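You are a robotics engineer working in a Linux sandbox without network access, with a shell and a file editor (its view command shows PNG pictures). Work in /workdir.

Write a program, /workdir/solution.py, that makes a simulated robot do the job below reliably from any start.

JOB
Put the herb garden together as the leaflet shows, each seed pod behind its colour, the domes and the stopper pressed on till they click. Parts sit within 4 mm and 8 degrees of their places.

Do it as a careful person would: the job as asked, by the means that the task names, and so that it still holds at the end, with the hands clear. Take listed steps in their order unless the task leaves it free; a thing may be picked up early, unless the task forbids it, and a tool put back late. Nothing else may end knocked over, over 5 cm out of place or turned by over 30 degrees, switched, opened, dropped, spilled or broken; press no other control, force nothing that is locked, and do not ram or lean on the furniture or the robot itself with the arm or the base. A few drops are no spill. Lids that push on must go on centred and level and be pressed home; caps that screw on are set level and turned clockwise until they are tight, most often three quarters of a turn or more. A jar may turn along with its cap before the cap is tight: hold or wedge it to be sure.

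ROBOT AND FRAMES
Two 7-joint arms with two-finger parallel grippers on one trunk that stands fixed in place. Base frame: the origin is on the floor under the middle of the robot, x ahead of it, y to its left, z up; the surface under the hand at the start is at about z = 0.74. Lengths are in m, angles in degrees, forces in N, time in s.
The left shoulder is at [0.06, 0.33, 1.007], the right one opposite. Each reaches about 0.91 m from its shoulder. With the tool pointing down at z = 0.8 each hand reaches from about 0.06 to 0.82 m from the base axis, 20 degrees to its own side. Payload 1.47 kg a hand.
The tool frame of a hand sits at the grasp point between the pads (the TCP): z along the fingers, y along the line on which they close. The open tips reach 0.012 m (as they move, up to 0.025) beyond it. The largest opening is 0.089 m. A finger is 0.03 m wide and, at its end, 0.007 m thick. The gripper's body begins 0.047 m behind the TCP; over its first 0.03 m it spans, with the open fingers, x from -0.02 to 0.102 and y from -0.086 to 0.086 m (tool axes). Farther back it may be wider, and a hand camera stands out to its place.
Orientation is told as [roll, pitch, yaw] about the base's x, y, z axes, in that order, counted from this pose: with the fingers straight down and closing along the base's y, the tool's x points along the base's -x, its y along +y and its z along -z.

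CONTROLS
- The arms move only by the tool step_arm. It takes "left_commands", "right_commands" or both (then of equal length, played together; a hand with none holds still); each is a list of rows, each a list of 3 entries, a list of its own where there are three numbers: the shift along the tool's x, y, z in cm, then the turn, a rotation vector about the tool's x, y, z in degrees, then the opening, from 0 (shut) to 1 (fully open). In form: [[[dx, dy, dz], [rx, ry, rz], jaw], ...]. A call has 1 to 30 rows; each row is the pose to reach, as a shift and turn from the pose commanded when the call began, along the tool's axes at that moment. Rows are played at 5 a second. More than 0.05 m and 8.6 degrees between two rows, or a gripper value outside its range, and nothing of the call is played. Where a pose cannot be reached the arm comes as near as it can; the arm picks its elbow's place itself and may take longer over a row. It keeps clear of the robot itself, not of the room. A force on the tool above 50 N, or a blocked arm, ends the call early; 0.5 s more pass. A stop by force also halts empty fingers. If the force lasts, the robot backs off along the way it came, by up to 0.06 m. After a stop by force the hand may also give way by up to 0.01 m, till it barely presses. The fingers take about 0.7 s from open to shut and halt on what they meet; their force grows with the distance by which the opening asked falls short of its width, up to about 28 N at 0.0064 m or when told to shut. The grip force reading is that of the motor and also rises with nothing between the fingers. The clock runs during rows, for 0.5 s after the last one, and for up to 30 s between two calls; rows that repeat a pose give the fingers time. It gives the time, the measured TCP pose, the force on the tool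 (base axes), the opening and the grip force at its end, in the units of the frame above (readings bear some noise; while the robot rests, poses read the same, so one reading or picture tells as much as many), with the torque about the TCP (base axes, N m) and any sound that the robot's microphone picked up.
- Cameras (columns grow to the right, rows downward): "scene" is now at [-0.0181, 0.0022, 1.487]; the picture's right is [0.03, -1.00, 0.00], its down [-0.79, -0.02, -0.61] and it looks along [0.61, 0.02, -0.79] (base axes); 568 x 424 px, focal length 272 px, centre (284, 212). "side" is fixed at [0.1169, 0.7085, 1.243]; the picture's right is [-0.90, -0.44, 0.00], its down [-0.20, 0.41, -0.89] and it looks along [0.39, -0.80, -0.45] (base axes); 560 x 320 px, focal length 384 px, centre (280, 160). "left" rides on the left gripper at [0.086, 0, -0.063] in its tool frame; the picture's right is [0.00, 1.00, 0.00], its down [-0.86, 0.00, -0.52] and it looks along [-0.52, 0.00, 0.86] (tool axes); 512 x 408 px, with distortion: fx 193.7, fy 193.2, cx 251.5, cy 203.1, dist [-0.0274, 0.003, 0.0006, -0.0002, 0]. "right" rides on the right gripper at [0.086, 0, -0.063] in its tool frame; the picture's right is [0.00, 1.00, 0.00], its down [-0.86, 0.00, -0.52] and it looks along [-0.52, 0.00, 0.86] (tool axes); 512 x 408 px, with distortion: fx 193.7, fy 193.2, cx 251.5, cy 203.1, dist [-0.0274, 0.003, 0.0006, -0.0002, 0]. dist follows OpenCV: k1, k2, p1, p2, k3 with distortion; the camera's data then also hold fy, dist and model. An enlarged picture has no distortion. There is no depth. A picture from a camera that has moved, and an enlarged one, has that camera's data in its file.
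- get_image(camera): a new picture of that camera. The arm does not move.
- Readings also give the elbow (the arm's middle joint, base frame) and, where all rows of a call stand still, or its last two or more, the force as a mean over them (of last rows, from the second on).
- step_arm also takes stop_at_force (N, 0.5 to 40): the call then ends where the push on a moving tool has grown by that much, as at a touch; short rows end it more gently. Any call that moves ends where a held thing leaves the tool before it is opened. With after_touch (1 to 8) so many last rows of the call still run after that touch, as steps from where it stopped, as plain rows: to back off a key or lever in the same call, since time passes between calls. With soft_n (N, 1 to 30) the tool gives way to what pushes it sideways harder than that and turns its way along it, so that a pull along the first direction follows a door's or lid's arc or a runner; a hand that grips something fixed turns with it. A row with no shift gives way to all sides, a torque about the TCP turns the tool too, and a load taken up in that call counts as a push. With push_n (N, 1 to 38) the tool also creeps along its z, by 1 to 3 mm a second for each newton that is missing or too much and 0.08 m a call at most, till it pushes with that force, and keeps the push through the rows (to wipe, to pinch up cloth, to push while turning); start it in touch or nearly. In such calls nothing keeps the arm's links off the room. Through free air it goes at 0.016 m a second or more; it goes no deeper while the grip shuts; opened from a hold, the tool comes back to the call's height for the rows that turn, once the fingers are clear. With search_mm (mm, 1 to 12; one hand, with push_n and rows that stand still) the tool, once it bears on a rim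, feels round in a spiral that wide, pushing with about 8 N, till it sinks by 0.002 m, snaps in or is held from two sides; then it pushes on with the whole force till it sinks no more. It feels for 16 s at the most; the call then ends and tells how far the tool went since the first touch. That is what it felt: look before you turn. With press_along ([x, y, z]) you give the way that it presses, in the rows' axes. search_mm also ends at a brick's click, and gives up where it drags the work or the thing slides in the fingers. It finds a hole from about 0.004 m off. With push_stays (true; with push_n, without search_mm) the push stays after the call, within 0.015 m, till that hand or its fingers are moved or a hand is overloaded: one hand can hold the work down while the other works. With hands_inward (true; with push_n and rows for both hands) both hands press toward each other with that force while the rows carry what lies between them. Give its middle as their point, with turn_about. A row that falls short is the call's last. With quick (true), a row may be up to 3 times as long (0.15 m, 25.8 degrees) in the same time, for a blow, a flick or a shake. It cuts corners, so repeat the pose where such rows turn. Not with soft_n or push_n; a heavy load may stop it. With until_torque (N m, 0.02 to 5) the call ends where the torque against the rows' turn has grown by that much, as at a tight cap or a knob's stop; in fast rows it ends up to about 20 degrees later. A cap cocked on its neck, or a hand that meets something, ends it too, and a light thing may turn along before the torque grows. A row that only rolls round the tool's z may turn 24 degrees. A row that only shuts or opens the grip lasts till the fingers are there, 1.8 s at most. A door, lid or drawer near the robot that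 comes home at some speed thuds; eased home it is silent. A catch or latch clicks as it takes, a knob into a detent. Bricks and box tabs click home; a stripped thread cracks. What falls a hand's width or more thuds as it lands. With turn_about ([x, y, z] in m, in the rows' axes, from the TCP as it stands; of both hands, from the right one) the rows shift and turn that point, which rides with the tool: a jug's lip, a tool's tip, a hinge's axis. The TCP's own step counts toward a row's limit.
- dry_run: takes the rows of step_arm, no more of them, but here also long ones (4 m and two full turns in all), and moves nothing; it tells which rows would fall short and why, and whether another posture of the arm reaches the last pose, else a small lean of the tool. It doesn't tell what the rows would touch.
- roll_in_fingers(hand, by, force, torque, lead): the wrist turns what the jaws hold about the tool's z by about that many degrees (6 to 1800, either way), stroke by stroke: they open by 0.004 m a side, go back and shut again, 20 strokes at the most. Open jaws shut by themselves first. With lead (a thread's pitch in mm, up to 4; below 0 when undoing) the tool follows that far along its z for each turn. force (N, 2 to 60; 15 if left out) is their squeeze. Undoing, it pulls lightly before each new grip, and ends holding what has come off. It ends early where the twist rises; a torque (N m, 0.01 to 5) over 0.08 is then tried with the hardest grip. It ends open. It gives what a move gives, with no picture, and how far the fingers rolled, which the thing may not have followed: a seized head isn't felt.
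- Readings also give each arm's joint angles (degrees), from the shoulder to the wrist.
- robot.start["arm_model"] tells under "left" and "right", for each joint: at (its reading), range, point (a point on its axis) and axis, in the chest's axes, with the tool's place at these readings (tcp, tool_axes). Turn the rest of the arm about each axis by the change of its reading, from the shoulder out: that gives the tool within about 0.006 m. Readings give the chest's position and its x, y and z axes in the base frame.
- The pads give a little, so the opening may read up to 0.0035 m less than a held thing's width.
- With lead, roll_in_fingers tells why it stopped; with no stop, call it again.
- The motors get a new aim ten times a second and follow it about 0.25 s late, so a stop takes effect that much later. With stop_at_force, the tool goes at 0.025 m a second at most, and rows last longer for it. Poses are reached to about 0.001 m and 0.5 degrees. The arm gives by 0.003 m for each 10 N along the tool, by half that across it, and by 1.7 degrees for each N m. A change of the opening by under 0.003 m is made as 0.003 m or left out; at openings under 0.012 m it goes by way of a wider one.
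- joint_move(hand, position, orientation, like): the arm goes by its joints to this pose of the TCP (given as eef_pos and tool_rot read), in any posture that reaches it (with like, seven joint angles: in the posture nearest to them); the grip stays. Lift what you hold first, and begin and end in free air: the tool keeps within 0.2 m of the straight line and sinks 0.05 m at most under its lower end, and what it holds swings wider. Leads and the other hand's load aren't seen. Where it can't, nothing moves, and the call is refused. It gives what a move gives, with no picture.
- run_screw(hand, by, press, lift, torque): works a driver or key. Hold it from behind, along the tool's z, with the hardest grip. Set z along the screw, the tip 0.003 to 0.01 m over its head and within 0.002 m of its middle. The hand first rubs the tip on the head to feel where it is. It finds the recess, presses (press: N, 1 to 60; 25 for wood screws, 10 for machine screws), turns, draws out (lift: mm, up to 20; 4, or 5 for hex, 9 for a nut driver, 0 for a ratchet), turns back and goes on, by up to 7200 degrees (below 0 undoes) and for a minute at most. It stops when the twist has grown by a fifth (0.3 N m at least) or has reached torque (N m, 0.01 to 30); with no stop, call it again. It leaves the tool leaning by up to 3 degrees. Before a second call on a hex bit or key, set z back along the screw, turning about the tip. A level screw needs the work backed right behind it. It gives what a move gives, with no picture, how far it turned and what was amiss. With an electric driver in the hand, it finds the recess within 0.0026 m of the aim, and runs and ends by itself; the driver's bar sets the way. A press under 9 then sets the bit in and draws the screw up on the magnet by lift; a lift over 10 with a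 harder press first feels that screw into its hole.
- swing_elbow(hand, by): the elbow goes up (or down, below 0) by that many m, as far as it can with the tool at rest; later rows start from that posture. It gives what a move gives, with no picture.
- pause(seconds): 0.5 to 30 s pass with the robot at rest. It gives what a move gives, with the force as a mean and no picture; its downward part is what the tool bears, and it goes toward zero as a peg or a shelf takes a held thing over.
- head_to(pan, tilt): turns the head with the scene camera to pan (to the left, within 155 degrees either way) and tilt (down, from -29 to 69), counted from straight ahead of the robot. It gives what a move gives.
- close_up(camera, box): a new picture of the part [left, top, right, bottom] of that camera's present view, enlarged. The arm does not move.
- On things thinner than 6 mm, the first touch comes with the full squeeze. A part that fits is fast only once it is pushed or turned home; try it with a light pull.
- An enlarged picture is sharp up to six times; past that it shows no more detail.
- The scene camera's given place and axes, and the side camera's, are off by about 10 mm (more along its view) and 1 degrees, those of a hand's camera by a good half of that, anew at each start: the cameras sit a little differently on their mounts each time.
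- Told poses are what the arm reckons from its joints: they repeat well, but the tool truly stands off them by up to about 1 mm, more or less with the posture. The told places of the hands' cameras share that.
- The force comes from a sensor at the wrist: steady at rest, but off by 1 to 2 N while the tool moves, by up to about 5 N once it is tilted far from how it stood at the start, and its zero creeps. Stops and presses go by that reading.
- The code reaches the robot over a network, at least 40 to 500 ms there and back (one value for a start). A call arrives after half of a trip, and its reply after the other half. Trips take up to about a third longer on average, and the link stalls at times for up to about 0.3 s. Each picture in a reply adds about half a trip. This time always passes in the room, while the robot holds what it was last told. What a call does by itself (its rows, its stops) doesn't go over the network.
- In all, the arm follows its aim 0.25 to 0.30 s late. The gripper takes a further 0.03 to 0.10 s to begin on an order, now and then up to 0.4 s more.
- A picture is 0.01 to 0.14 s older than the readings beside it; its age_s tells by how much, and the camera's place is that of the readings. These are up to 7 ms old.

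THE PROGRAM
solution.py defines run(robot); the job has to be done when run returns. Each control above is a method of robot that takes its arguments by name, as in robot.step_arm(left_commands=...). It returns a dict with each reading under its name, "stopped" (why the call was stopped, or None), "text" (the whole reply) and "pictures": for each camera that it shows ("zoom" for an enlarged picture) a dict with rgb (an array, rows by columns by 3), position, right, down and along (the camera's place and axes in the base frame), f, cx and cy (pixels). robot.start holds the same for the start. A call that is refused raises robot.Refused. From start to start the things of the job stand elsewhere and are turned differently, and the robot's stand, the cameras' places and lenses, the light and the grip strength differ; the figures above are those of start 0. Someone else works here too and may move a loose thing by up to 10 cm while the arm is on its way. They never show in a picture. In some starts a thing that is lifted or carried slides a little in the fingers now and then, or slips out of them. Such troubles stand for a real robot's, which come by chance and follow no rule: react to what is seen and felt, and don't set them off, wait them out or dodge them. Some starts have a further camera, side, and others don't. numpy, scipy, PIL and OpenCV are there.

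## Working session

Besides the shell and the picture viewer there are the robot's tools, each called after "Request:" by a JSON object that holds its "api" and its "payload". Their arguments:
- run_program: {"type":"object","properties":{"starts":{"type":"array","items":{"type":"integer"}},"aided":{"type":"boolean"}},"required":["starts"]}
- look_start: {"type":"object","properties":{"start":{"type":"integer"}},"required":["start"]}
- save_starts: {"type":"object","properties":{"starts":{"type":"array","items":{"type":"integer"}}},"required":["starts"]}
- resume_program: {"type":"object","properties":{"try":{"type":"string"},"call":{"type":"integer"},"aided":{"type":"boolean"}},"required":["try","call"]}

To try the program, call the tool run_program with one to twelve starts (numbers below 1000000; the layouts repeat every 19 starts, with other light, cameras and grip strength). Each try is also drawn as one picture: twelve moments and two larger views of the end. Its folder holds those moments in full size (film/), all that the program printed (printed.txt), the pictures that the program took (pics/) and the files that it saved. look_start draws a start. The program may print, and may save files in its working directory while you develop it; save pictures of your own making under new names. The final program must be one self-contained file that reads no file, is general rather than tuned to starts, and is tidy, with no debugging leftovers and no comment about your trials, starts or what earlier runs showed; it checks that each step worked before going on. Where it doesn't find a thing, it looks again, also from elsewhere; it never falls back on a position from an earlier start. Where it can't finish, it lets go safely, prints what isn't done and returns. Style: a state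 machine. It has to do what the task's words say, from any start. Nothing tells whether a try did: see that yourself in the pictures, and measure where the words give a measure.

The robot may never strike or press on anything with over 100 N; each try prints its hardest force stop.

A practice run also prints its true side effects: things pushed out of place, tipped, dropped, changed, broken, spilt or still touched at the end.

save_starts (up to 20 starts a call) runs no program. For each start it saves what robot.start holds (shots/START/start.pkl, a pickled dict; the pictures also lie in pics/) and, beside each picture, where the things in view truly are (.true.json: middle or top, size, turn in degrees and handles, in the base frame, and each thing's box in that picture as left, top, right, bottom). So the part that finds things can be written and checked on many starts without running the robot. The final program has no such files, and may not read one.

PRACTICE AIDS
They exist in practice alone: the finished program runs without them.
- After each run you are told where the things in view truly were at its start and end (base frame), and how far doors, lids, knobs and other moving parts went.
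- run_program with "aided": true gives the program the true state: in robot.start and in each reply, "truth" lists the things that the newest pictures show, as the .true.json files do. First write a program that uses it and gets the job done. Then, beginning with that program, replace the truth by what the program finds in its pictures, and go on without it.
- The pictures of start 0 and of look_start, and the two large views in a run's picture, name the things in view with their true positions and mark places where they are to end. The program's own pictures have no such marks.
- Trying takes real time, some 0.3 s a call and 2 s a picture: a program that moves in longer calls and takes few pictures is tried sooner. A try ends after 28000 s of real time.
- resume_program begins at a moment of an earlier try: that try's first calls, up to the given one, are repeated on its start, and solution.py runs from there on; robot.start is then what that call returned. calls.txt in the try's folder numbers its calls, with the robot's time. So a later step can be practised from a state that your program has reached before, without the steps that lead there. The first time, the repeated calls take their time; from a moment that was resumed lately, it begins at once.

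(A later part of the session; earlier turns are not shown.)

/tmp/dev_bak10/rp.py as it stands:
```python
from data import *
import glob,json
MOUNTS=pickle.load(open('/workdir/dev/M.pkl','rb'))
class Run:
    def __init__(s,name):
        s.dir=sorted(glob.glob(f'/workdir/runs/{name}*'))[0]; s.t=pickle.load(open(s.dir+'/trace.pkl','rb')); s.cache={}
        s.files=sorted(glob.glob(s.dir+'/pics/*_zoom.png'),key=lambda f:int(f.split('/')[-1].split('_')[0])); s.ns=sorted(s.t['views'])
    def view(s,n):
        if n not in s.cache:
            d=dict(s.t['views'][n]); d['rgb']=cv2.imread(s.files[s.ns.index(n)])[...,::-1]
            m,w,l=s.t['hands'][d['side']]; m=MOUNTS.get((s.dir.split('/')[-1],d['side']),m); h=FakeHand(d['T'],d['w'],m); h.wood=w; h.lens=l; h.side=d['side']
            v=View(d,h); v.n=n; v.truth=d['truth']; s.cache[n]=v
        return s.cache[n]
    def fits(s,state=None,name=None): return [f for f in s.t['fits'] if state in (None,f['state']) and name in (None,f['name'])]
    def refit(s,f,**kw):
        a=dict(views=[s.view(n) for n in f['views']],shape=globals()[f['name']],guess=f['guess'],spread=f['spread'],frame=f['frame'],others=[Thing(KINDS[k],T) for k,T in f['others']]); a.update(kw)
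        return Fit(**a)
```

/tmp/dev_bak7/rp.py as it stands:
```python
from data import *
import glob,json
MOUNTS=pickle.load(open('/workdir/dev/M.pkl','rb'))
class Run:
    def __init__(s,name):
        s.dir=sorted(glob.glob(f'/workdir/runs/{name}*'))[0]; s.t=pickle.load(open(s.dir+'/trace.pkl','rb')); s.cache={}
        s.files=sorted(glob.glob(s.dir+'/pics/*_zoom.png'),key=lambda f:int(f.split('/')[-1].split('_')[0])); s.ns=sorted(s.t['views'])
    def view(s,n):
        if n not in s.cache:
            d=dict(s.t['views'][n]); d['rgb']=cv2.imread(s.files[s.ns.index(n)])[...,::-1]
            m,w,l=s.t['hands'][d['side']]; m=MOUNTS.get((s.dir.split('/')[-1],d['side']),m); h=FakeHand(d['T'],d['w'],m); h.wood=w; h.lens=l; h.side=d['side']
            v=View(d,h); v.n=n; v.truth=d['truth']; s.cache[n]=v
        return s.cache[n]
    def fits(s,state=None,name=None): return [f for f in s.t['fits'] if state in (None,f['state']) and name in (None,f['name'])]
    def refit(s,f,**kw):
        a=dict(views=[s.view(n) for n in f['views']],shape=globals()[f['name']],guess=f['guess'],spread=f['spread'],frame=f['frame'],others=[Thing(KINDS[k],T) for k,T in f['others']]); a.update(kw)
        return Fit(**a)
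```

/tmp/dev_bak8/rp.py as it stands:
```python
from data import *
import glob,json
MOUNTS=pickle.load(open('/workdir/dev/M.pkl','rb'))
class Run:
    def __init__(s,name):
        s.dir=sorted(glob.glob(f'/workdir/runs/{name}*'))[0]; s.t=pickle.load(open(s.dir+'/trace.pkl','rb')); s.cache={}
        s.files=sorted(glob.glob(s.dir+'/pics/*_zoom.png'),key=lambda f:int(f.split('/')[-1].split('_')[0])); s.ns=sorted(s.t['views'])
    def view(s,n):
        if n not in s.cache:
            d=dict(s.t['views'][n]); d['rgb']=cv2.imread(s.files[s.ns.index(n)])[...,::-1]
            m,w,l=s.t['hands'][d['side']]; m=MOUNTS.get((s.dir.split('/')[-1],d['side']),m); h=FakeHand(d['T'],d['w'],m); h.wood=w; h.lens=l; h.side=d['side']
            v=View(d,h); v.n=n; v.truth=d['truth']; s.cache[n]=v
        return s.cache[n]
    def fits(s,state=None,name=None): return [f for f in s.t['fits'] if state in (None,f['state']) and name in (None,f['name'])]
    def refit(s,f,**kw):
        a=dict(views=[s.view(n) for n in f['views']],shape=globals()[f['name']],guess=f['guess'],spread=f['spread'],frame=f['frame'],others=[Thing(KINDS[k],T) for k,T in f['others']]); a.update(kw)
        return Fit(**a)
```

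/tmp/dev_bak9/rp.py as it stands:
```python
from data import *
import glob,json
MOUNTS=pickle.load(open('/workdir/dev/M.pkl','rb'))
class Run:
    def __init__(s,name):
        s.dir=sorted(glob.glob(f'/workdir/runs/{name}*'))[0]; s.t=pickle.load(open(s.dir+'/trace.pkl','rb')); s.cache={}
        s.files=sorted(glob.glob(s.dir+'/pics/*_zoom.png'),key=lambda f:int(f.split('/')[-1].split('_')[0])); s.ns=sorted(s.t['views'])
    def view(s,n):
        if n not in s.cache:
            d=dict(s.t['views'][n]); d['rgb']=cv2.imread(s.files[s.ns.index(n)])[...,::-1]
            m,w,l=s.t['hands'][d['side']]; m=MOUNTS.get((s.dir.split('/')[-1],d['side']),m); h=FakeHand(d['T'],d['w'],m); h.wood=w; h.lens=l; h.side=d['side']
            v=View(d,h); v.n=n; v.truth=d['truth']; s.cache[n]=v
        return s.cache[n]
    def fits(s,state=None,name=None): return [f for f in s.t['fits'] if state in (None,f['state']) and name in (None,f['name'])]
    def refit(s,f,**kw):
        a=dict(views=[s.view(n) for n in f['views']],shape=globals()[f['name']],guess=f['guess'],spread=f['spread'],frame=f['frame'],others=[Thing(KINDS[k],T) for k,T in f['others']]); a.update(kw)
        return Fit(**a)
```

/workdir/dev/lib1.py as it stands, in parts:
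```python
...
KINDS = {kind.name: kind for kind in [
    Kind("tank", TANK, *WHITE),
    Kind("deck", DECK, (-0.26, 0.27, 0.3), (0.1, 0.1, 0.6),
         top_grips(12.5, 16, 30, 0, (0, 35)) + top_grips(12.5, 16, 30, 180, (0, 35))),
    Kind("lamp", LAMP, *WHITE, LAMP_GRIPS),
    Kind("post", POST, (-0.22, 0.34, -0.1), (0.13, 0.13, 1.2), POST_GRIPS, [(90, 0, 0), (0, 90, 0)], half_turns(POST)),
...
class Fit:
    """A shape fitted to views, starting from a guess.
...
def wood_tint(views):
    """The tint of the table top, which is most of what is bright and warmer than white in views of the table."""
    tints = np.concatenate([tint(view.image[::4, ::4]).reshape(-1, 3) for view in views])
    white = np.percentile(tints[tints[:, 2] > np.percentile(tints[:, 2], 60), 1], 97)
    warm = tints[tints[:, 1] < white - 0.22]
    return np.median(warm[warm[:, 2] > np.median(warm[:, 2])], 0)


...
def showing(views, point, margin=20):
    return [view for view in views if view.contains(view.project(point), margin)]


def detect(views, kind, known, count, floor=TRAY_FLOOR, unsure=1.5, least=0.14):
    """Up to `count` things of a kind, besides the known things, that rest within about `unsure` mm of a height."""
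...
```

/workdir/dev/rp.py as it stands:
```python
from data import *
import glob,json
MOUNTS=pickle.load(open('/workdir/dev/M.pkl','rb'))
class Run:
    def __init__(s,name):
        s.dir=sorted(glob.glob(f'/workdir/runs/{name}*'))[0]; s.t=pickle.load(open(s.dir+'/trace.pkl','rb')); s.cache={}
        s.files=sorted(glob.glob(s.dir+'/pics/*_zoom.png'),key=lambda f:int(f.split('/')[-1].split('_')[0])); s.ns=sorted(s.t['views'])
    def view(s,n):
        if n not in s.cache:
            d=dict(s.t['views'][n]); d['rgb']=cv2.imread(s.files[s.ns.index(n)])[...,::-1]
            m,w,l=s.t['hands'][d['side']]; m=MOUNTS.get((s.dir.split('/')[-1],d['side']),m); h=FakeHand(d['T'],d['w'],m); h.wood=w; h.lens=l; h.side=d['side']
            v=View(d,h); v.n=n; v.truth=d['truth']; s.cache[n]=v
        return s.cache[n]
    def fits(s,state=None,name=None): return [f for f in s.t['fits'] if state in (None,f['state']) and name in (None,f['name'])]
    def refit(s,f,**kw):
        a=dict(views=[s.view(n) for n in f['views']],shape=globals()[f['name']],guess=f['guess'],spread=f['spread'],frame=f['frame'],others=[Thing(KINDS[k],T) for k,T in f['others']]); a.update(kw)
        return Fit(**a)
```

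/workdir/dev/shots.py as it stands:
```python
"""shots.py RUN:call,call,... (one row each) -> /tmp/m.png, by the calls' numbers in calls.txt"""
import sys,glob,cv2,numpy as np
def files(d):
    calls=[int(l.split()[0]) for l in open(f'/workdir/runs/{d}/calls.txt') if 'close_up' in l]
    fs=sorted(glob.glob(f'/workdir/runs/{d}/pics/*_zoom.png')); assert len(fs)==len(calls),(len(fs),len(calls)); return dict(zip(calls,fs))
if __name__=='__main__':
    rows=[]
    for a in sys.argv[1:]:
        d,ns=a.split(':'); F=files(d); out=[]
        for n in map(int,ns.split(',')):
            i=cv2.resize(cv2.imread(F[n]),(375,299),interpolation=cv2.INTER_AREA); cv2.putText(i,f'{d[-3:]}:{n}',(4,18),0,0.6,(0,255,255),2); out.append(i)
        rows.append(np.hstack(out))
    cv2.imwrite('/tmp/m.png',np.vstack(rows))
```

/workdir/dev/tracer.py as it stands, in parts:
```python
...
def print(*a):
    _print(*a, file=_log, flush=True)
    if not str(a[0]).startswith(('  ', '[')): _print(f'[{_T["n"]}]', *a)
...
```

View /tmp/m.png

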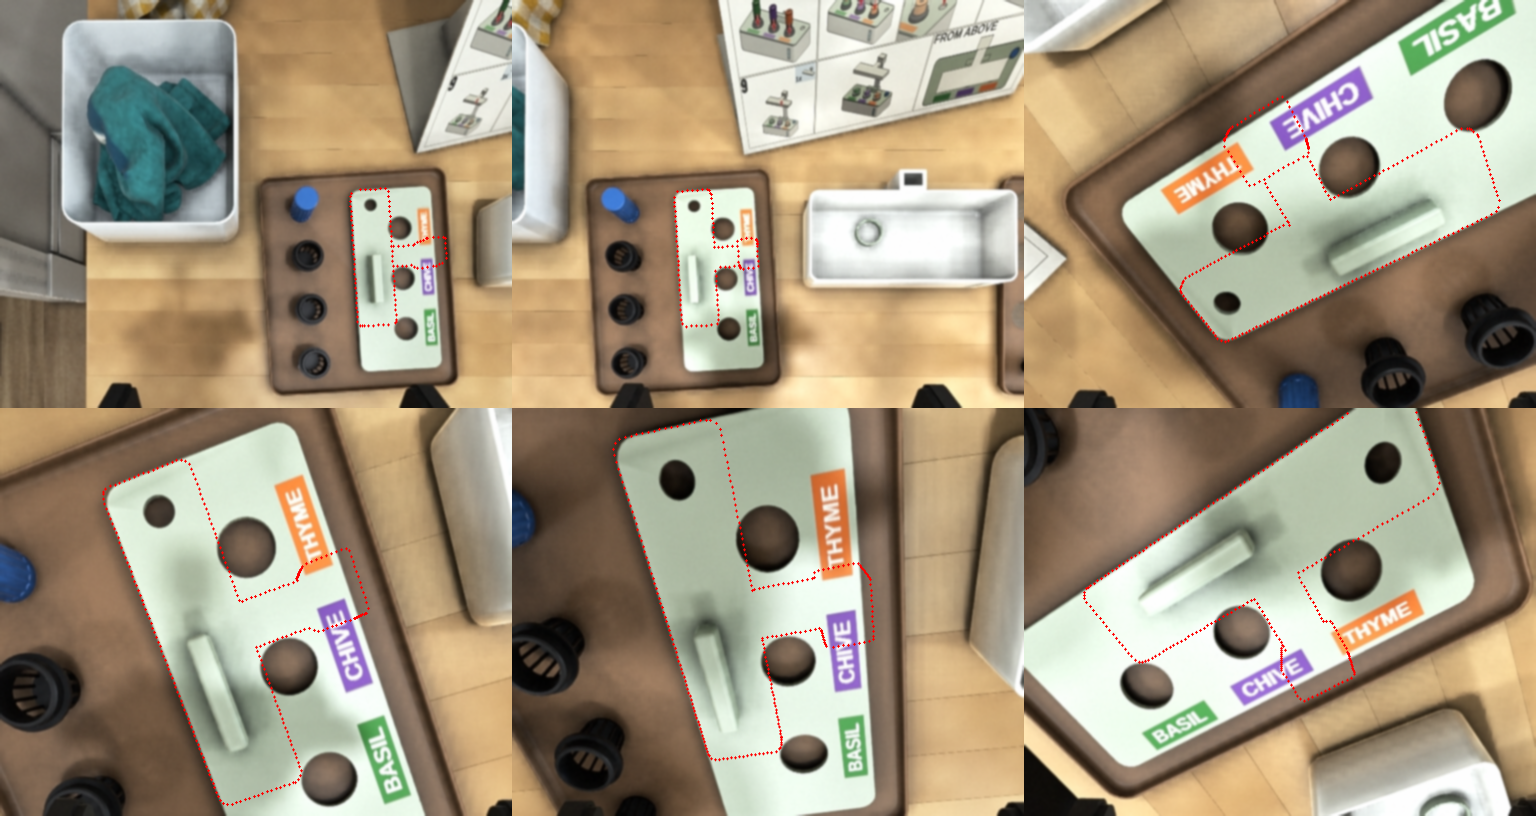

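```bash
cd /workdir/dev
cat > e51.py <<'E'
from rp import *
from shots import files
from multiprocessing import Pool
import os
def one(d):
    try:
        R=Run(d)
    except Exception as e: return ''
    out=[]
    for side in ('left','right'):
        ns=[n for n in R.ns if R.t['views'][n]['state']=='calibrate' and R.t['views'][n]['side']==side][:2]
        if len(ns)<2: continue
        vs=[R.view(n) for n in ns]; h=vs[0].hand
        for v in vs: v.hand=h
        h.mount=np.eye(4); h.wood=wood_tint(vs)
        s=f'{d} {side:5s}'
        for name in ('deck','lamp'):
            for t in detect(vs,KINDS[name],[],1,unsure=14,least=0.2):
                q=Fit(showing(vs,t.middle,0),t.shape,t.pose,(1,1,1,0,0,0.5),t.frame).quality
                s+=f'  {name} {(t.middle*1000).round()} q{q:.2f}'
        out.append(s)
    return '\n'.join(out)
ds=sorted(os.path.basename(os.path.dirname(f)) for f in glob.glob('/workdir/runs/0[34]*/trace.pkl') if os.path.basename(os.path.dirname(f))[:3] in ('036','037','038','039','040','041','044'))
with Pool(4) as p:
    for r in p.imap(one,ds): print(r,flush=True)
E
nproc; time python3 e51.py > /tmp/e51.txt; wc -l /tmp/e51.txt; grep -E "deck.*lamp" /tmp/e51.txt; python3 - <<'E'
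import re
q=sorted((float(m),l[:20]) for l in open('/tmp/e51.txt') for m in re.findall(r'q([\d.]+)',l)); print(q[:14])
print([l for l in open('/tmp/e51.txt') if l.strip() and ' q' not in l])
E
```

```text
2
111 /tmp/e51.txt
036_start39 left   deck [531. 389. 774.] q0.79  lamp [ 552. -206.  769.] q0.62
036_start46 left   deck [529. 204. 755.] q0.82  lamp [496. 202. 761.] q0.42
036_start46 right  deck [528. 209. 752.] q0.75  lamp [ 558. -411.  752.] q0.72
036_start49 left   deck [517. 297. 756.] q0.83  lamp [483. 295. 761.] q0.40
036_start51 left   deck [529. 192. 747.] q0.81  lamp [496. 191. 754.] q0.41
036_start51 right  deck [543. 201. 770.] q0.69  lamp [ 560. -383.  768.] q0.74
036_start52 left   deck [625. 292. 759.] q0.78  lamp [591. 289. 763.] q0.41
036_start53 left   deck [575. 284. 754.] q0.69  lamp [540. 281. 756.] q0.40
036_start53 right  deck [604. -26. 810.] q0.58  lamp [ 620. -311.  762.] q0.64
036_start57 left   deck [514. 189. 758.] q0.72  lamp [546. 190. 763.] q0.43
036_start57 right  deck [523. 186. 763.] q0.75  lamp [ 546. -398.  767.] q0.70
036_start67 left   deck [521. 173. 761.] q0.72  lamp [487. 174. 768.] q0.41
036_start67 right  deck [529. 159. 743.] q0.76  lamp [ 553. -416.  755.] q0.67
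037_start55 left   deck [531. 327. 758.] q0.82  lamp [ 569. -252.  757.] q0.74
037_start59 left   deck [513. 340. 767.] q0.82  lamp [ 564. -180.  768.] q0.45
037_start60 left   deck [536. 335. 763.] q0.83  lamp [ 568. -217.  757.] q0.60
037_start61 left   deck [557. 310. 754.] q0.84  lamp [ 586. -225.  757.] q0.55
037_start62 left   deck [526. 291. 752.] q0.79  lamp [492. 291. 756.] q0.39
037_start63 left   deck [525. 143. 756.] q0.79  lamp [558. 143. 764.] q0.44
037_start63 right  deck [521. 140. 756.] q0.82  lamp [ 542. -403.  759.] q0.64
037_start64 left   deck [567. 281. 755.] q0.84  lamp [600. 277. 759.] q0.43
037_start66 left   deck [587. 315. 753.] q0.80  lamp [ 618. -221.  751.] q0.48
038_start61 left   deck [557. 310. 754.] q0.84  lamp [ 586. -225.  757.] q0.53
038_start74 left   deck [521. 329. 754.] q0.75  lamp [ 551. -247.  758.] q0.52
038_start78 left   deck [517. 323. 755.] q0.73  lamp [ 564. -262.  756.] q0.59
038_start79 left   deck [533. 326. 758.] q0.68  lamp [ 569. -223.  759.] q0.59
038_start81 left   deck [524. 284. 770.] q0.83  lamp [478. 288. 763.] q0.41
038_start82 left   deck [522. 144. 765.] q0.68  lamp [ 488. -212.  771.] q0.48
038_start83 left   deck [556. 283. 760.] q0.86  lamp [589. 279. 764.] q0.44
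038_start85 left   deck [580. 313. 770.] q0.78  lamp [546. 313. 772.] q0.40
039_start100 left   deck [539. 290. 758.] q0.80  lamp [504. 289. 760.] q0.40
039_start101 left   deck [528. 139. 759.] q0.80  lamp [560. 138. 767.] q0.45
039_start101 right  deck [524. 147. 756.] q0.84  lamp [ 542. -396.  750.] q0.73
039_start102 left   deck [553. 268. 759.] q0.68  lamp [518. 271. 761.] q0.37
039_start103 left   deck [538. 208. 759.] q0.77  lamp [570. 208. 766.] q0.45
039_start103 right  deck [539. 211. 775.] q0.70  lamp [ 563. -409.  776.] q0.66
039_start104 left   deck [595. 310. 769.] q0.67  lamp [565. 310. 772.] q0.40
039_start105 left   deck [523. 168. 775.] q0.75  lamp [ 609. -194.  765.] q0.42
039_start105 right  deck [526. 170. 749.] q0.77  lamp [ 553. -404.  756.] q0.69
039_start106 left   deck [512. 283. 749.] q0.86  lamp [544. 284. 752.] q0.41
039_start107 left   deck [529. 241. 755.] q0.82  lamp [496. 239. 759.] q0.39
039_start107 right  deck [508. 203. 786.] q0.50  lamp [ 533. -275.  761.] q0.70
040_start108 left   deck [537. 196. 751.] q0.75  lamp [502. 196. 758.] q0.45
040_start108 right  deck [537. 199. 761.] q0.70  lamp [ 551. -386.  759.] q0.65
040_start109 left   deck [625. 295. 758.] q0.71  lamp [589. 293. 761.] q0.39
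040_start110 left   deck [590. 293. 743.] q0.78  lamp [ 604. -123.  761.] q0.41
040_start111 left   deck [531. 269. 761.] q0.74  lamp [497. 267. 765.] q0.38
040_start112 left   deck [526. 329. 757.] q0.67  lamp [ 555. -248.  757.] q0.60
040_start113 left   deck [540. 293. 749.] q0.84  lamp [ 568. -242.  752.] q0.56
040_start114 left   deck [513. 194. 765.] q0.70  lamp [480. 192. 773.] q0.43
040_start114 right  deck [517. 198. 755.] q0.74  lamp [ 538. -387.  758.] q0.70
040_start115 left   deck [535. 393. 769.] q0.83  lamp [ 559. -202.  765.] q0.60
041_start110 left   deck [590. 293. 743.] q0.80  lamp [ 605. -125.  758.] q0.43
041_start116 left   deck [522. 337. 756.] q0.79  lamp [ 575. -244.  759.] q0.65
041_start117 left   deck [531. 335. 750.] q0.83  lamp [ 565. -217.  749.] q0.64
041_start118 left   deck [555. 309. 760.] q0.72  lamp [510. 308. 763.] q0.37
041_start119 left   deck [532. 288. 758.] q0.75  lamp [498. 287. 760.] q0.38
041_start120 left   deck [529. 147. 774.] q0.78  lamp [561. 147. 778.] q0.42
041_start120 right  deck [523. 147. 762.] q0.82  lamp [ 542. -397.  763.] q0.76
041_start121 left   deck [559. 278. 771.] q0.82  lamp [593. 274. 774.] q0.42
041_start122 left   deck [530. 204. 766.] q0.81  lamp [497. 202. 774.] q0.42
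041_start122 right  deck [541. 209. 759.] q0.73  lamp [ 564. -411.  759.] q0.68
044_start133 left   deck [523. 181. 765.] q0.81  lamp [556. 182. 772.] q0.46
044_start133 right  deck [522. 189. 755.] q0.71  lamp [ 543. -397.  758.] q0.75
044_start138 left   deck [531. 281. 758.] q0.80  lamp [564. 281. 760.] q0.42
044_start139 left   deck [514. 145. 752.] q0.77  lamp [548. 146. 752.] q0.35
044_start139 right  deck [526. 144. 765.] q0.82  lamp [ 545. -400.  768.] q0.71
044_start142 left   deck [589. 319. 767.] q0.81  lamp [ 624. -219.  762.] q0.54
044_start143 left   deck [527. 167. 758.] q0.72  lamp [ 603. -181.  767.] q0.40
044_start143 right  deck [529. 168. 766.] q0.75  lamp [ 549. -406.  772.] q0.57
044_start146 left   deck [529. 199. 754.] q0.59  lamp [499. 198. 759.] q0.43
044_start146 right  deck [546. 195. 760.] q0.71  lamp [ 559. -390.  758.] q0.64
044_start147 left   deck [621. 294. 755.] q0.78  lamp [ 643. -225.  757.] q0.46
044_start147 right  deck [659.  46. 800.] q0.54  lamp [ 639. -284.  754.] q0.72
044_start165 left   deck [530. 203. 765.] q0.75  lamp [497. 202. 774.] q0.40
044_start165 right  deck [536. 199. 760.] q0.73  lamp [ 557. -386.  765.] q0.61
[(0.35, '044_start139 left   '), (0.37, '039_start102 left   '), (0.37, '041_start118 left   '), (0.38, '040_start111 left   '), (0.38, '041_start119 left   '), (0.39, '037_start62 left   d'), (0.39, '039_start107 left   '), (0.39, '040_start109 left   '), (0.4, '036_start49 left   d'), (0.4, '036_start53 left   d'), (0.4, '038_start85 left   d'), (0.4, '039_start100 left   '), (0.4, '039_start104 left   '), (0.4, '044_start143 left   ')]
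[]
real	2m55.368s
user	5m43.664s
sys	0m0.966s
```

```bash
cd /workdir/dev; awk '/== post/{f=1} f' ../runs/044_start138/log.txt | grep -vE "survey +(TANK|DECK|LAMP)" | cut -c1-150 | awk '!/ POST /|| (++k%3==1)' | head -130
```

```text
  == post right at [ 531.61 -387.62  752.  ] heading -0 lean 45
    409 approach POST    q0.76 n141 d[-0.93  0.77  0.    0.    0.    0.25]
    411 grasp    lower False -> -0.2 F[-0.5 -0.4 -1. ]
    412 grasp    POST    q0.82 n129 d[-1.15 -0.11  0.    0.    0.    0.11]
    415 grasp    lift True dF[-0.2 -0.1 -1. ]
    call 415 width 24.1
call 416 step_arm heard None stopped stopped in row 4 (right hand): the held thing left the tool; the commanded pose is now the measured one
post: the part slipped out of the fingers
[416 619s cpu84] recover
[418 622s cpu84] survey
    stock tank[545  32 775]t0 lamp[ 562 -297  763]t0 ['basil', 'chive', 'thyme']
[449 669s cpu120] choose
  == post right at [ 526.7  -399.55  756.71] heading -2 lean 40
    452 approach POST    q0.82 n119 d[-0.79 -0.14  0.    0.    0.   -0.09]
    454 grasp    lower True -> 5.4 F[-0.6 -0.4 -0.3]
post: the fingers met something on their way down
[454 706s cpu121] recover
[471 726s cpu149] choose
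  == post right at [ 526.65 -399.68  756.81] heading 178 lean 35
    474 approach POST    q0.82 n151 d[-0.32 -0.    0.    0.    0.    0.17]
    476 grasp    lower True -> 4.7 F[0.7 0.5 1. ]
post: the fingers met something on their way down
[476 766s cpu150] recover
[478 769s cpu150] survey
    504 survey   POST    q0.81 n208 d[-0.15  0.31  0.63  0.    0.    0.01]
    stock tank[545  32 775]t0 lamp[ 562 -297  763]t0 post[ 526 -400  757]t90 ['basil', 'chive', 'thyme']
[504 800s cpu157] choose
  == post right at [ 526.34 -399.67  756.81] heading -2 lean 40
    509 approach POST    q0.58 n112 d[-4.78  3.05  0.    0.    0.   -0.45]
    511 grasp    lower True -> 5.1 F[-1.  -0.5  0.5]
post: the fingers met something on their way down
[511 818s cpu158] recover
[528 842s cpu185] choose
  == post right at [ 527.03 -399.63  756.83] heading 178 lean 35
    531 approach POST    q0.56 n148 d[-4.4  -3.92  0.    0.    0.    0.22]
    533 grasp    lower True -> 4.6 F[0.5 0.1 1. ]
post: the fingers met something on their way down
[533 877s cpu186] recover
[535 881s cpu186] survey
    stock tank[545  32 775]t0 lamp[ 562 -297  763]t0 post[ 526 -400  757]t90 ['basil', 'chive', 'thyme']
[573 929s cpu198] choose
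  == post right at [ 526.28 -399.9   756.83] heading -2 lean 35
    578 approach POST    q0.80 n137 d[-1.25 -0.01  0.    0.    0.   -0.23]
    580 grasp    lower True -> 4.3 F[-0.6  0.   0.1]
post: the fingers met something on their way down
[580 952s cpu198] recover
[597 976s cpu224] choose
  == post right at [ 527.07 -400.21  756.75] heading -2 lean 35
    600 approach POST    q0.90 n151 d[-0.94  0.31  0.    0.    0.   -0.02]
    602 grasp    lower True -> 3.3 F[-0.5 -0.1 -0.3]
post: the fingers met something on their way down
[602 1009s cpu225] recover
[604 1011s cpu225] survey
    stock tank[545  32 775]t0 lamp[ 562 -297  763]t0 post[ 528 -401  757]t90 ['basil', 'chive', 'thyme']
[642 1062s cpu236] choose
  == post right at [ 528.   -400.56  756.75] heading -2 lean 65
    647 approach POST    q0.87 n140 d[-0.56 -0.52  0.    0.    0.    0.1 ]
    649 grasp    lower True -> 3.8 F[-0.8 -0.3 -0.8]
post: the fingers met something on their way down
[649 1087s cpu237] recover
[667 1112s cpu266] choose
  == post right at [ 527.31 -401.08  756.57] heading 178 lean 44
    670 approach POST    q0.89 n106 d[ 0.36 -0.3   0.    0.    0.    0.03]
    672 grasp    lower False -> 0.3 F[0.8 0.1 0.8]
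    673 grasp    POST    q0.79 n123 d[-1.64  0.05  0.    0.    0.    0.04]
post: the fingers did not close on the part
[674 1155s cpu267] recover
[676 1158s cpu267] survey
    714 survey   POST    q0.53 n274 d[ 1.23 -1.77  0.42  0.    0.    1.47]
    stock tank[545  32 775]t0 lamp[ 562 -297  763]t0 post[ 526 -401  757]t90 ['basil', 'chive', 'thyme']
[714 1206s cpu280] choose
  == post right at [ 526.02 -401.29  756.57] heading -2 lean 30
    719 approach POST    q0.57 n138 d[ 1.82 -1.48  0.    0.    0.    1.72]
    721 grasp    lower False -> -0.0 F[-0.3  0.2 -0.4]
    722 grasp    POST    q0.53 n115 d[-5.14 -3.    0.    0.    0.    0.05]
post: the fingers did not close on the part
[723 1236s cpu281] recover
[740 1262s cpu310] choose
  == post right at [ 527.6  -402.55  756.2 ] heading -0 lean 65
    743 approach POST    q0.53 n136 d[-8.36  2.78  0.    0.    0.    0.09]
    745 grasp    lower False -> -0.3 F[-0.6 -0.1 -0.7]
    746 grasp    POST    q0.57 n109 d[-10.46   3.1    0.     0.     0.     0.37]
    749 grasp    lift False dF[-0.2 -0.4 -1.6]
post: the part is stuck fast
[749 1307s cpu311] recover
[751 1310s cpu311] survey
    stock tank[545  32 775]t0 lamp[ 562 -297  763]t0 post[ 530 -403  756]t90 ['basil', 'chive', 'thyme']
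[789 1361s cpu322] choose
  == post right at [ 529.73 -402.58  756.2 ] heading -180 lean 45
    794 approach POST    q0.82 n136 d[-3.33  1.22  0.    0.    0.   -0.09]
    796 grasp    lower False -> -0.2 F[0.9 0.6 0.8]
    797 grasp    POST    q0.66 n123 d[-0.59 -0.24  0.    0.    0.   -0.14]
    800 grasp    lift False dF[-0.2 -0.4 -1.5]
post: the part is stuck fast
[800 1394s cpu323] recover
[817 1419s cpu348] choose
  == post right at [ 526.93 -402.92  757.82] heading -0 lean 57
    820 approach POST    q0.55 n111 d[-0.48  0.02  0.    0.    0.   -0.88]
    822 grasp    lower False -> 0.0 F[-0.6 -0.1 -0.7]
    823 grasp    POST    q0.52 n123 d[-0.08  0.42  0.    0.    0.    0.86]
    826 grasp    lift True dF[-0.3  0.2 -0.6]
    call 826 width 15.8
refused joint_move it found no way there; nothing moved
refused joint_move it found no way there; nothing moved
    call 831 place heading 142 lean -30 [ 51.  36.  -2.  69. -30.  76. -84.]
    832 feel     POST    q0.80 n113 d[ 0.    1.15 -1.82 -0.45  1.77  0.04]
    832 feel     TANK    q0.75 n113 d[-1.93 -1.03  0.   -0.    0.    0.93]
    834 feel     lower True -> 13.6 F[ 0.3  0.2 -0.3]
    837 align    TANK    q0.76 n103 d[-1.96 -1.16  0.    0.    0.    0.92]
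    840 align    POST    q0.68 n165 d[ 0.   -0.11  0.16 -0.05  0.    0.02]
    840 align    TANK    q0.71 n228 d[-2.11 -0.89  0.    0.    0.    1.19]
    842 insert   lower True -> 10.1 F[ 0.3  0.8 -0.1]
    845 check    POST    q0.82 n123 d[ 1.48 -1.13 -0.    0.47  0.6  -0.68]
[845 1482s cpu350] choose
  == lamp right at [ 561.7  -296.92  762.53] heading -0 lean -20
    849 approach LAMP    q0.88 n181 d[ 1.87 -0.56 -2.03  0.    0.   -0.83]
    849 approach LAMP    q0.91 n182 d[ 1.83 -0.51 -2.1   0.    0.4  -0.6 ]
    849 approach LAMP    q0.30 n179 d[ 2.65 -0.52 -0.83 -0.   -0.   -0.49]
    851 grasp    lower False -> -0.2 F[0.9 0.5 0.4]
    852 grasp    LAMP    q0.80 n157 d[ 0.22  0.56  0.78  0.    0.   -0.2 ]
    852 grasp    LAMP    q0.81 n159 d[0.21 0.52 0.65 0.21 0.26 0.08]
    852 grasp    LAMP    q0.31 n181 d[-0.75  0.74  0.1   0.    0.    0.09]
    855 grasp    lift True dF[-0.1 -0.2 -1.3]
    call 855 width 27.1
    call 858 place heading 143 lean -20 [ 45.  38.   0.  55. -20.  85. -97.]
    859 align    LAMP    q0.36 n190 d[-0.07  0.19 -1.81  0.09  0.11 -0.2 ]
    859 align    LAMP    q0.72 n176 d[-0.66  0.1  -2.26  0.15  2.46  0.13]
    859 align    LAMP    q0.72 n177 d[-0.76  0.05 -2.31  0.19  2.56  0.26]
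    862 align    LAMP    q0.82 n210 d[ 0.42 -0.43  0.94 -0.03  0.13 -0.1 ]
    862 align    LAMP    q0.85 n207 d[ 0.46 -0.43  0.95 -0.27  0.89  0.06]
```

```bash
cd /workdir/dev; python3 - <<'E'
import cv2,numpy as np,glob
fs=sorted(glob.glob('/workdir/runs/044_start138/f*.jpg'))
print([f.split('/')[-1][1:-4] for f in fs if int(f.split('/')[-1][1:4])>380])
E
cat p5_plan.py; cat p2b_parts.py | sed -n 1,70p
```

```text
['387_align', '390_align', '397_check', '405_check', '409_approach', '412_grasp', '432_survey', '452_approach', '474_approach', '504_survey', '509_approach', '531_approach', '573_survey', '578_approach', '600_approach', '642_survey', '647_approach', '670_approach', '673_grasp', '714_survey', '719_approach', '722_grasp', '743_approach', '746_grasp', '789_survey', '794_approach', '797_grasp', '820_approach', '823_grasp', '832_feel', '837_align', '840_align', '845_check', '849_approach', '852_grasp', '859_align', '862_align', '864_align', '869_check']
# ----------------------------------------------------------------------------------------------
# Room to move
# ----------------------------------------------------------------------------------------------


@functools.lru_cache(maxsize=64)
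def hand_points(opening):
    """Points all over the fingers, the gripper, its camera and the wrist, in the tool's frame."""
    boxes = [((x - a / 2, y - b / 2, z), (x + a / 2, y + b / 2, z + c), 4 + b / 4)
             for x, y, z, a, b, c in finger_boxes(opening)]
    boxes += [((-20, -55, -80), (102, 55, -47), 11), ((-40, -55, -170), (55, 55, -77), 16),
              ((-65, -65, -300), (65, 65, -170), 30)]
    return MM * np.concatenate([lattice(*box) for box in boxes])


class Terrain:
    """The heights of all that stands on the table, as they are and widened by several margins."""

    CELL, CORNER, SIZE = 2 * MM, np.array([0.0, -0.9]), (560, 900)
    PLOT = 4    # cells to the side of a plot, the unit of coarser maps
    MARGINS = (2, 4, 8, 16, 28)
    COSTS = np.array([np.inf, 1.0, 0.5, 0.2, 0.05, 0.0])

    def __init__(self, fixtures, things):
        heights = np.full(self.SIZE, TABLE, np.float32)
        triangles = np.concatenate([np.zeros((0, 3, 3))] + [apply(t.pose, t.shape.triangles) for t in things])
        for triangle in triangles[np.argsort(triangles[..., 2].max(1))]:
            cv2.fillConvexPoly(heights, self.cells(triangle)[:, ::-1].astype(np.int32), triangle[:, 2].max())
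        self.heights = np.maximum(heights, fixtures)
        self.widened = [cv2.dilate(self.heights, disc(round(margin * MM / self.CELL))) for margin in self.MARGINS]

    @classmethod
    def cells(cls, points):
        return np.clip(((points[..., :2] - cls.CORNER) / cls.CELL).round(), 0, np.subtract(cls.SIZE, 1)).astype(int)

    @classmethod
    def plots(cls, height):
        """The middles of all plots, at a height."""
        index = np.dstack(np.indices(np.floor_divide(cls.SIZE, cls.PLOT)))
        return np.insert((index + 0.5) * cls.PLOT * cls.CELL + cls.CORNER, 2, height, -1)

    def headroom(self, points, margin=None):
        """How far each set of points (last but one axis) stays above the terrain."""
        heights = self.heights if margin is None else self.widened[self.MARGINS.index(margin)]
        return (points[..., 2] - heights[tuple(np.moveaxis(self.cells(points), -1, 0))]).min(-1)

    def crowding(self, points):
        """A cost for each set of points that grows as they come nearer to anything."""
        return self.COSTS[sum(self.headroom(points, margin) > 0.5 * MM for margin in self.MARGINS)]


def map_fixtures(views, things):
    """Heights of the large things on the table that are no parts of the kit.

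    They stand where no view shows the ground, and reach up as far as no view sees past them.
    """
    layers = [np.where(covered(view, things, 5), np.nan, bareness(view)) for view in views]
    bare = best_sample(views, layers, Terrain.plots(TABLE))
    standing = ndimage.binary_opening(ndimage.binary_closing(bare < 0.3), np.ones((5, 5)))
    heights = np.zeros(standing.shape, np.float32)
    for z in TABLE + np.arange(0, 0.28, 0.02):
        standing &= ~ndimage.binary_opening(best_sample(views, layers, Terrain.plots(z)) > 0.3)
        heights[standing] = z + 0.02
    return np.kron(heights, np.ones((Terrain.PLOT,) * 2, np.float32))


def map_floors(views, things):
    """For each plot, the height of the open table or open tray that the views show there; else NaN."""
    masks = [np.where(covered(view, things, 2), np.nan, 1.0) for view in views]
    wood, tray = (best_sample(views, [mask * likeness(view, *ground) for view, mask in zip(views, masks)],
                              Terrain.plots(TABLE)) for ground in (WOOD, TRAY))
    open_ = [ndimage.binary_erosion(ndimage.median_filter((one > 0.4) & (one > other), 3), np.ones((5, 5)))
             for one, other in ((wood, tray), (tray, wood))]
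    return np.select(open_, (TABLE, TRAY_FLOOR), np.nan)


def tool_costs(hand, tools, opening, terrain, lift, least_room=-0.15):
    """How awkward it is to come down on each of many tool poses from `lift` above; infinite if it can't be done."""
    costs, joints = np.full(len(tools), np.inf), np.zeros((len(tools), 7))
    index = np.flatnonzero((tools[:, 2, 2] < -0.4) & (np.abs(tools[:, 2, 1]) < 0.65)
                           & (length(tools[:, :2, 3] - hand.arm.shoulder[:2]) < 0.9))
    if len(index):
        costs[index] = terrain.crowding(spread_out(hand_points(opening), tools[index])) + 8 * tools[index, 2, 1] ** 2
        index = index[np.isfinite(costs[index])]
    if len(index):
        found, room = hand.arm.inverse(np.concatenate([tools[index], [raised(tool, lift) for tool in tools[index]]]))
        room = np.minimum(*np.split(room, 2))
        joints[index] = found[:len(index)]
        costs[index] += np.where(room > least_room, 1.2 * (1 - room) ** 2, np.inf)
    return costs, joints


def ladder(hand, tool, points, seed=None):
    """A tool pose raised ever higher over the loose parts, as far as the arm reaches, each with its joints."""
    lifts = TABLE + LOOSE_HEIGHT - apply(tool, points)[:, 2].min() + np.arange(0, 0.34, 0.02)
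    poses = [raised(tool, max(0, lift)) for lift in lifts]
    return [(place, joints) for place, joints, room in zip(poses, *hand.arm.inverse(poses, seed)) if room > -0.3]


def route(hand, target, terrain, load):
    """A low and clear way to a pose: a pose to rise to, then poses with their joints to swing to."""
    points = np.concatenate([hand_points(round(hand.opening, 3)), load])
    halfway = (hand.pose[:3, 3] + target[:3, 3]) / 2
    inward = 0.12 * unit((hand.arm.shoulder - halfway) * (1, 1, 0))
    first = ladder(hand, hand.pose, points, hand.joints) or [(hand.pose, hand.joints)]
    last = ladder(hand, target, points)
    ways = [[first, last]] + [[first, ladder(hand, pose(place, target[:3, :3]), points), last]
                              for place in (hand.pose[:3, 3], halfway + inward)]
    best, most = None, 2 * MM
    for level, way in sorted(itertools.product(range(17), range(3)), key=lambda pair: pair[0] + 4 * pair[1]):
        if all(ways[way]) and most < 0.028:
            stops = [rungs[min(level, len(rungs) - 1)] for rungs in ways[way]]
            path = np.concatenate([np.linspace(a[1], b[1], 50) for a, b in zip(stops, stops[1:])])
            headroom = terrain.headroom(spread_out(points, hand.arm.forward(path)[0]), 16).min()
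            if headroom > most + 2 * MM:
                best, most = stops, headroom
    if best is None:
        raise Setback(f"there is no clear way for the {hand.side} hand")
    return best[0][0], best[1:]


# ----------------------------------------------------------------------------------------------
# The kit and the gripper (millimetres).  A part's origin is the middle of its foot as it stands
# in the finished garden, with x along the tank and y toward the tank's socket.
# ----------------------------------------------------------------------------------------------

FULL_OPENING = 0.0889


def tip_reach(opening):
    """How far the finger tips stand beyond the TCP; the fingers swing on links as they close."""
    aside = 0.0355 - (FULL_OPENING - opening) / 2
    return 0.0129 - 0.042 + math.sqrt(0.055 ** 2 - aside ** 2)


def finger_boxes(opening):
    """The two fingers as boxes (x, y, z, sizes) in the tool's frame."""
    tip, half = tip_reach(opening) / MM, opening / MM / 2
    pieces = [(0, 37, 0, 7, 30), (20, 40, 0, 12, 22), (36, 52, 0, 22, 28), (48, 90, 3, 41, 34)]
    return [(0, side * (half + (inner + outer) / 2), tip - top, wide, outer - inner, top - low)
            for side in (1, -1) for low, top, inner, outer, wide in pieces]


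@functools.lru_cache(maxsize=64)
def finger_shape(opening):
    """The fingers and the palm as they hide things from the hand's camera, a little oversize."""
    boxes = finger_boxes(opening) + [(0, 0, -60, 60, 90, 13)]
    return Shape([block(x, y, z - 1, a + 2, b + 1.5, c + 2) for x, y, z, a, b, c in boxes])


def rounded_block(x, y, size_x, size_y, size_z, bevel=1.5, corner=1.5, z=0):
    edge = [(corner - bevel, 0), (corner - 0.3 * bevel, 0.3 * bevel), (corner, bevel)]
    profile = [(r, z + h) for r, h in edge] + [(r, z + size_z - h) for r, h in edge[::-1]]
    return Solid(profile, (size_x / 2 - corner, size_y / 2 - corner), (x, y), ())


RING, SOCKET, FILLER = (-37.5, 22.5), (0, 73), (112, 31)
HOLES = [(-75, -10), (0, -10), (75, -10)]
LABELS = [(x, -46) for x, _ in HOLES]
HERBS = ("basil", "chive", "thyme")
DECK_TOP = 13

TANK = Shape(
    [Solid([(11, 0), (12, 1), (12, 68.8), (11.6, 69.6), (10.8, 70), (9.9, 69.6), (9.5, 68.8), (9.5, 3)],
           (123, 47), marks=()),
     Solid([(20, 3), (20, 15), (17.6, 15), (17.6, 3)], at=RING, marks=(1, 2), closed=True),
     rounded_block(*SOCKET, 36.5, 28, 70, 2, 2)],
    [rectangle(*SOCKET, 70, 12.3, 8.3)])
DECK = Shape(
    [Solid([(8.5, 0), (8.5, 9)], (123, 47), marks=()),
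     Solid([(11.7, 9), (11.7, DECK_TOP)], (123, 47.2), marks=()),
     rounded_block(0, 35, 70, 12, 19.5, z=DECK_TOP - 1.5)],
    [circle(*hole, DECK_TOP, 17.55) for hole in HOLES] + [circle(*FILLER, DECK_TOP, 9.3)]
    + [rectangle(*label, DECK_TOP, 27.1, 8.8) for label in LABELS])
FILTER = Shape([Solid([(14.6, 0), (16.1, 1.5), (16.1, 50.5), (14.6, 52)])])
BASKET = Shape([Solid([(14.2, 0), (17.2, 33), (22.5, 33), (22.5, 36), (19.2, 36), (19.2, 44), (16.2, 44),
                       (16.2, 33), (12, 2)], marks=(3, 4, 5, 6))])
POD = Shape([Solid([(11.3, 0), (14.1, 22), (14.1, 55.5), (13.6, 56)], marks=(1, 3))], [circle(0, 0, 56, 5)],
            dark_foot=22)
DOME = Shape([Solid([(20.4, 0), (22.2, 0), (21.5, 30.1), (15, 32.3), (7.5, 33.6), (0.5, 34)], marks=(0, 1, 2))],
             [circle(0, 0, 29, 19.75)], clear=True)
STOPPER = Shape([Solid([(8.5, 0), (9, 8), (12.5, 8), (12.5, 20.1), (11, 21.6)], marks=(2, 3, 4))])
POST = Shape([block(0, 0, 0.8, 23.4, 16, 188.4, 0.8, (0, 1))])     # its edges are rounded
LAMP = Shape([rounded_block(0, 0, 36, 27, 34, 1.4, 1.4), rounded_block(0, -32, 27.7, 42, 12.4, 1.2, z=0.55),
              rounded_block(0, -77.5, 200.5, 53.8, 14, 3.5, 6.1, z=0.65)])
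```

```bash
cd /workdir/dev; python3 - <<'E'
import cv2,numpy as np,glob
from shots import files
F=files('044_start138'); print([k for k in F if 405<k<470])
ims=[cv2.imread(F[n]) for n in (409,412,452,)]+[cv2.imread(f'/workdir/runs/044_start138/f{n}.jpg') for n in ('600_approach','673_grasp','797_grasp')]
ims=[cv2.resize(i,(512,408)) for i in ims]
cv2.imwrite('/tmp/m.png',np.vstack([np.hstack(ims[:3]),np.hstack(ims[3:])]))
E
```

```text
[409, 412, 421, 424, 429, 432, 437, 440, 443, 446, 449, 452, 459, 462, 465, 468]
```

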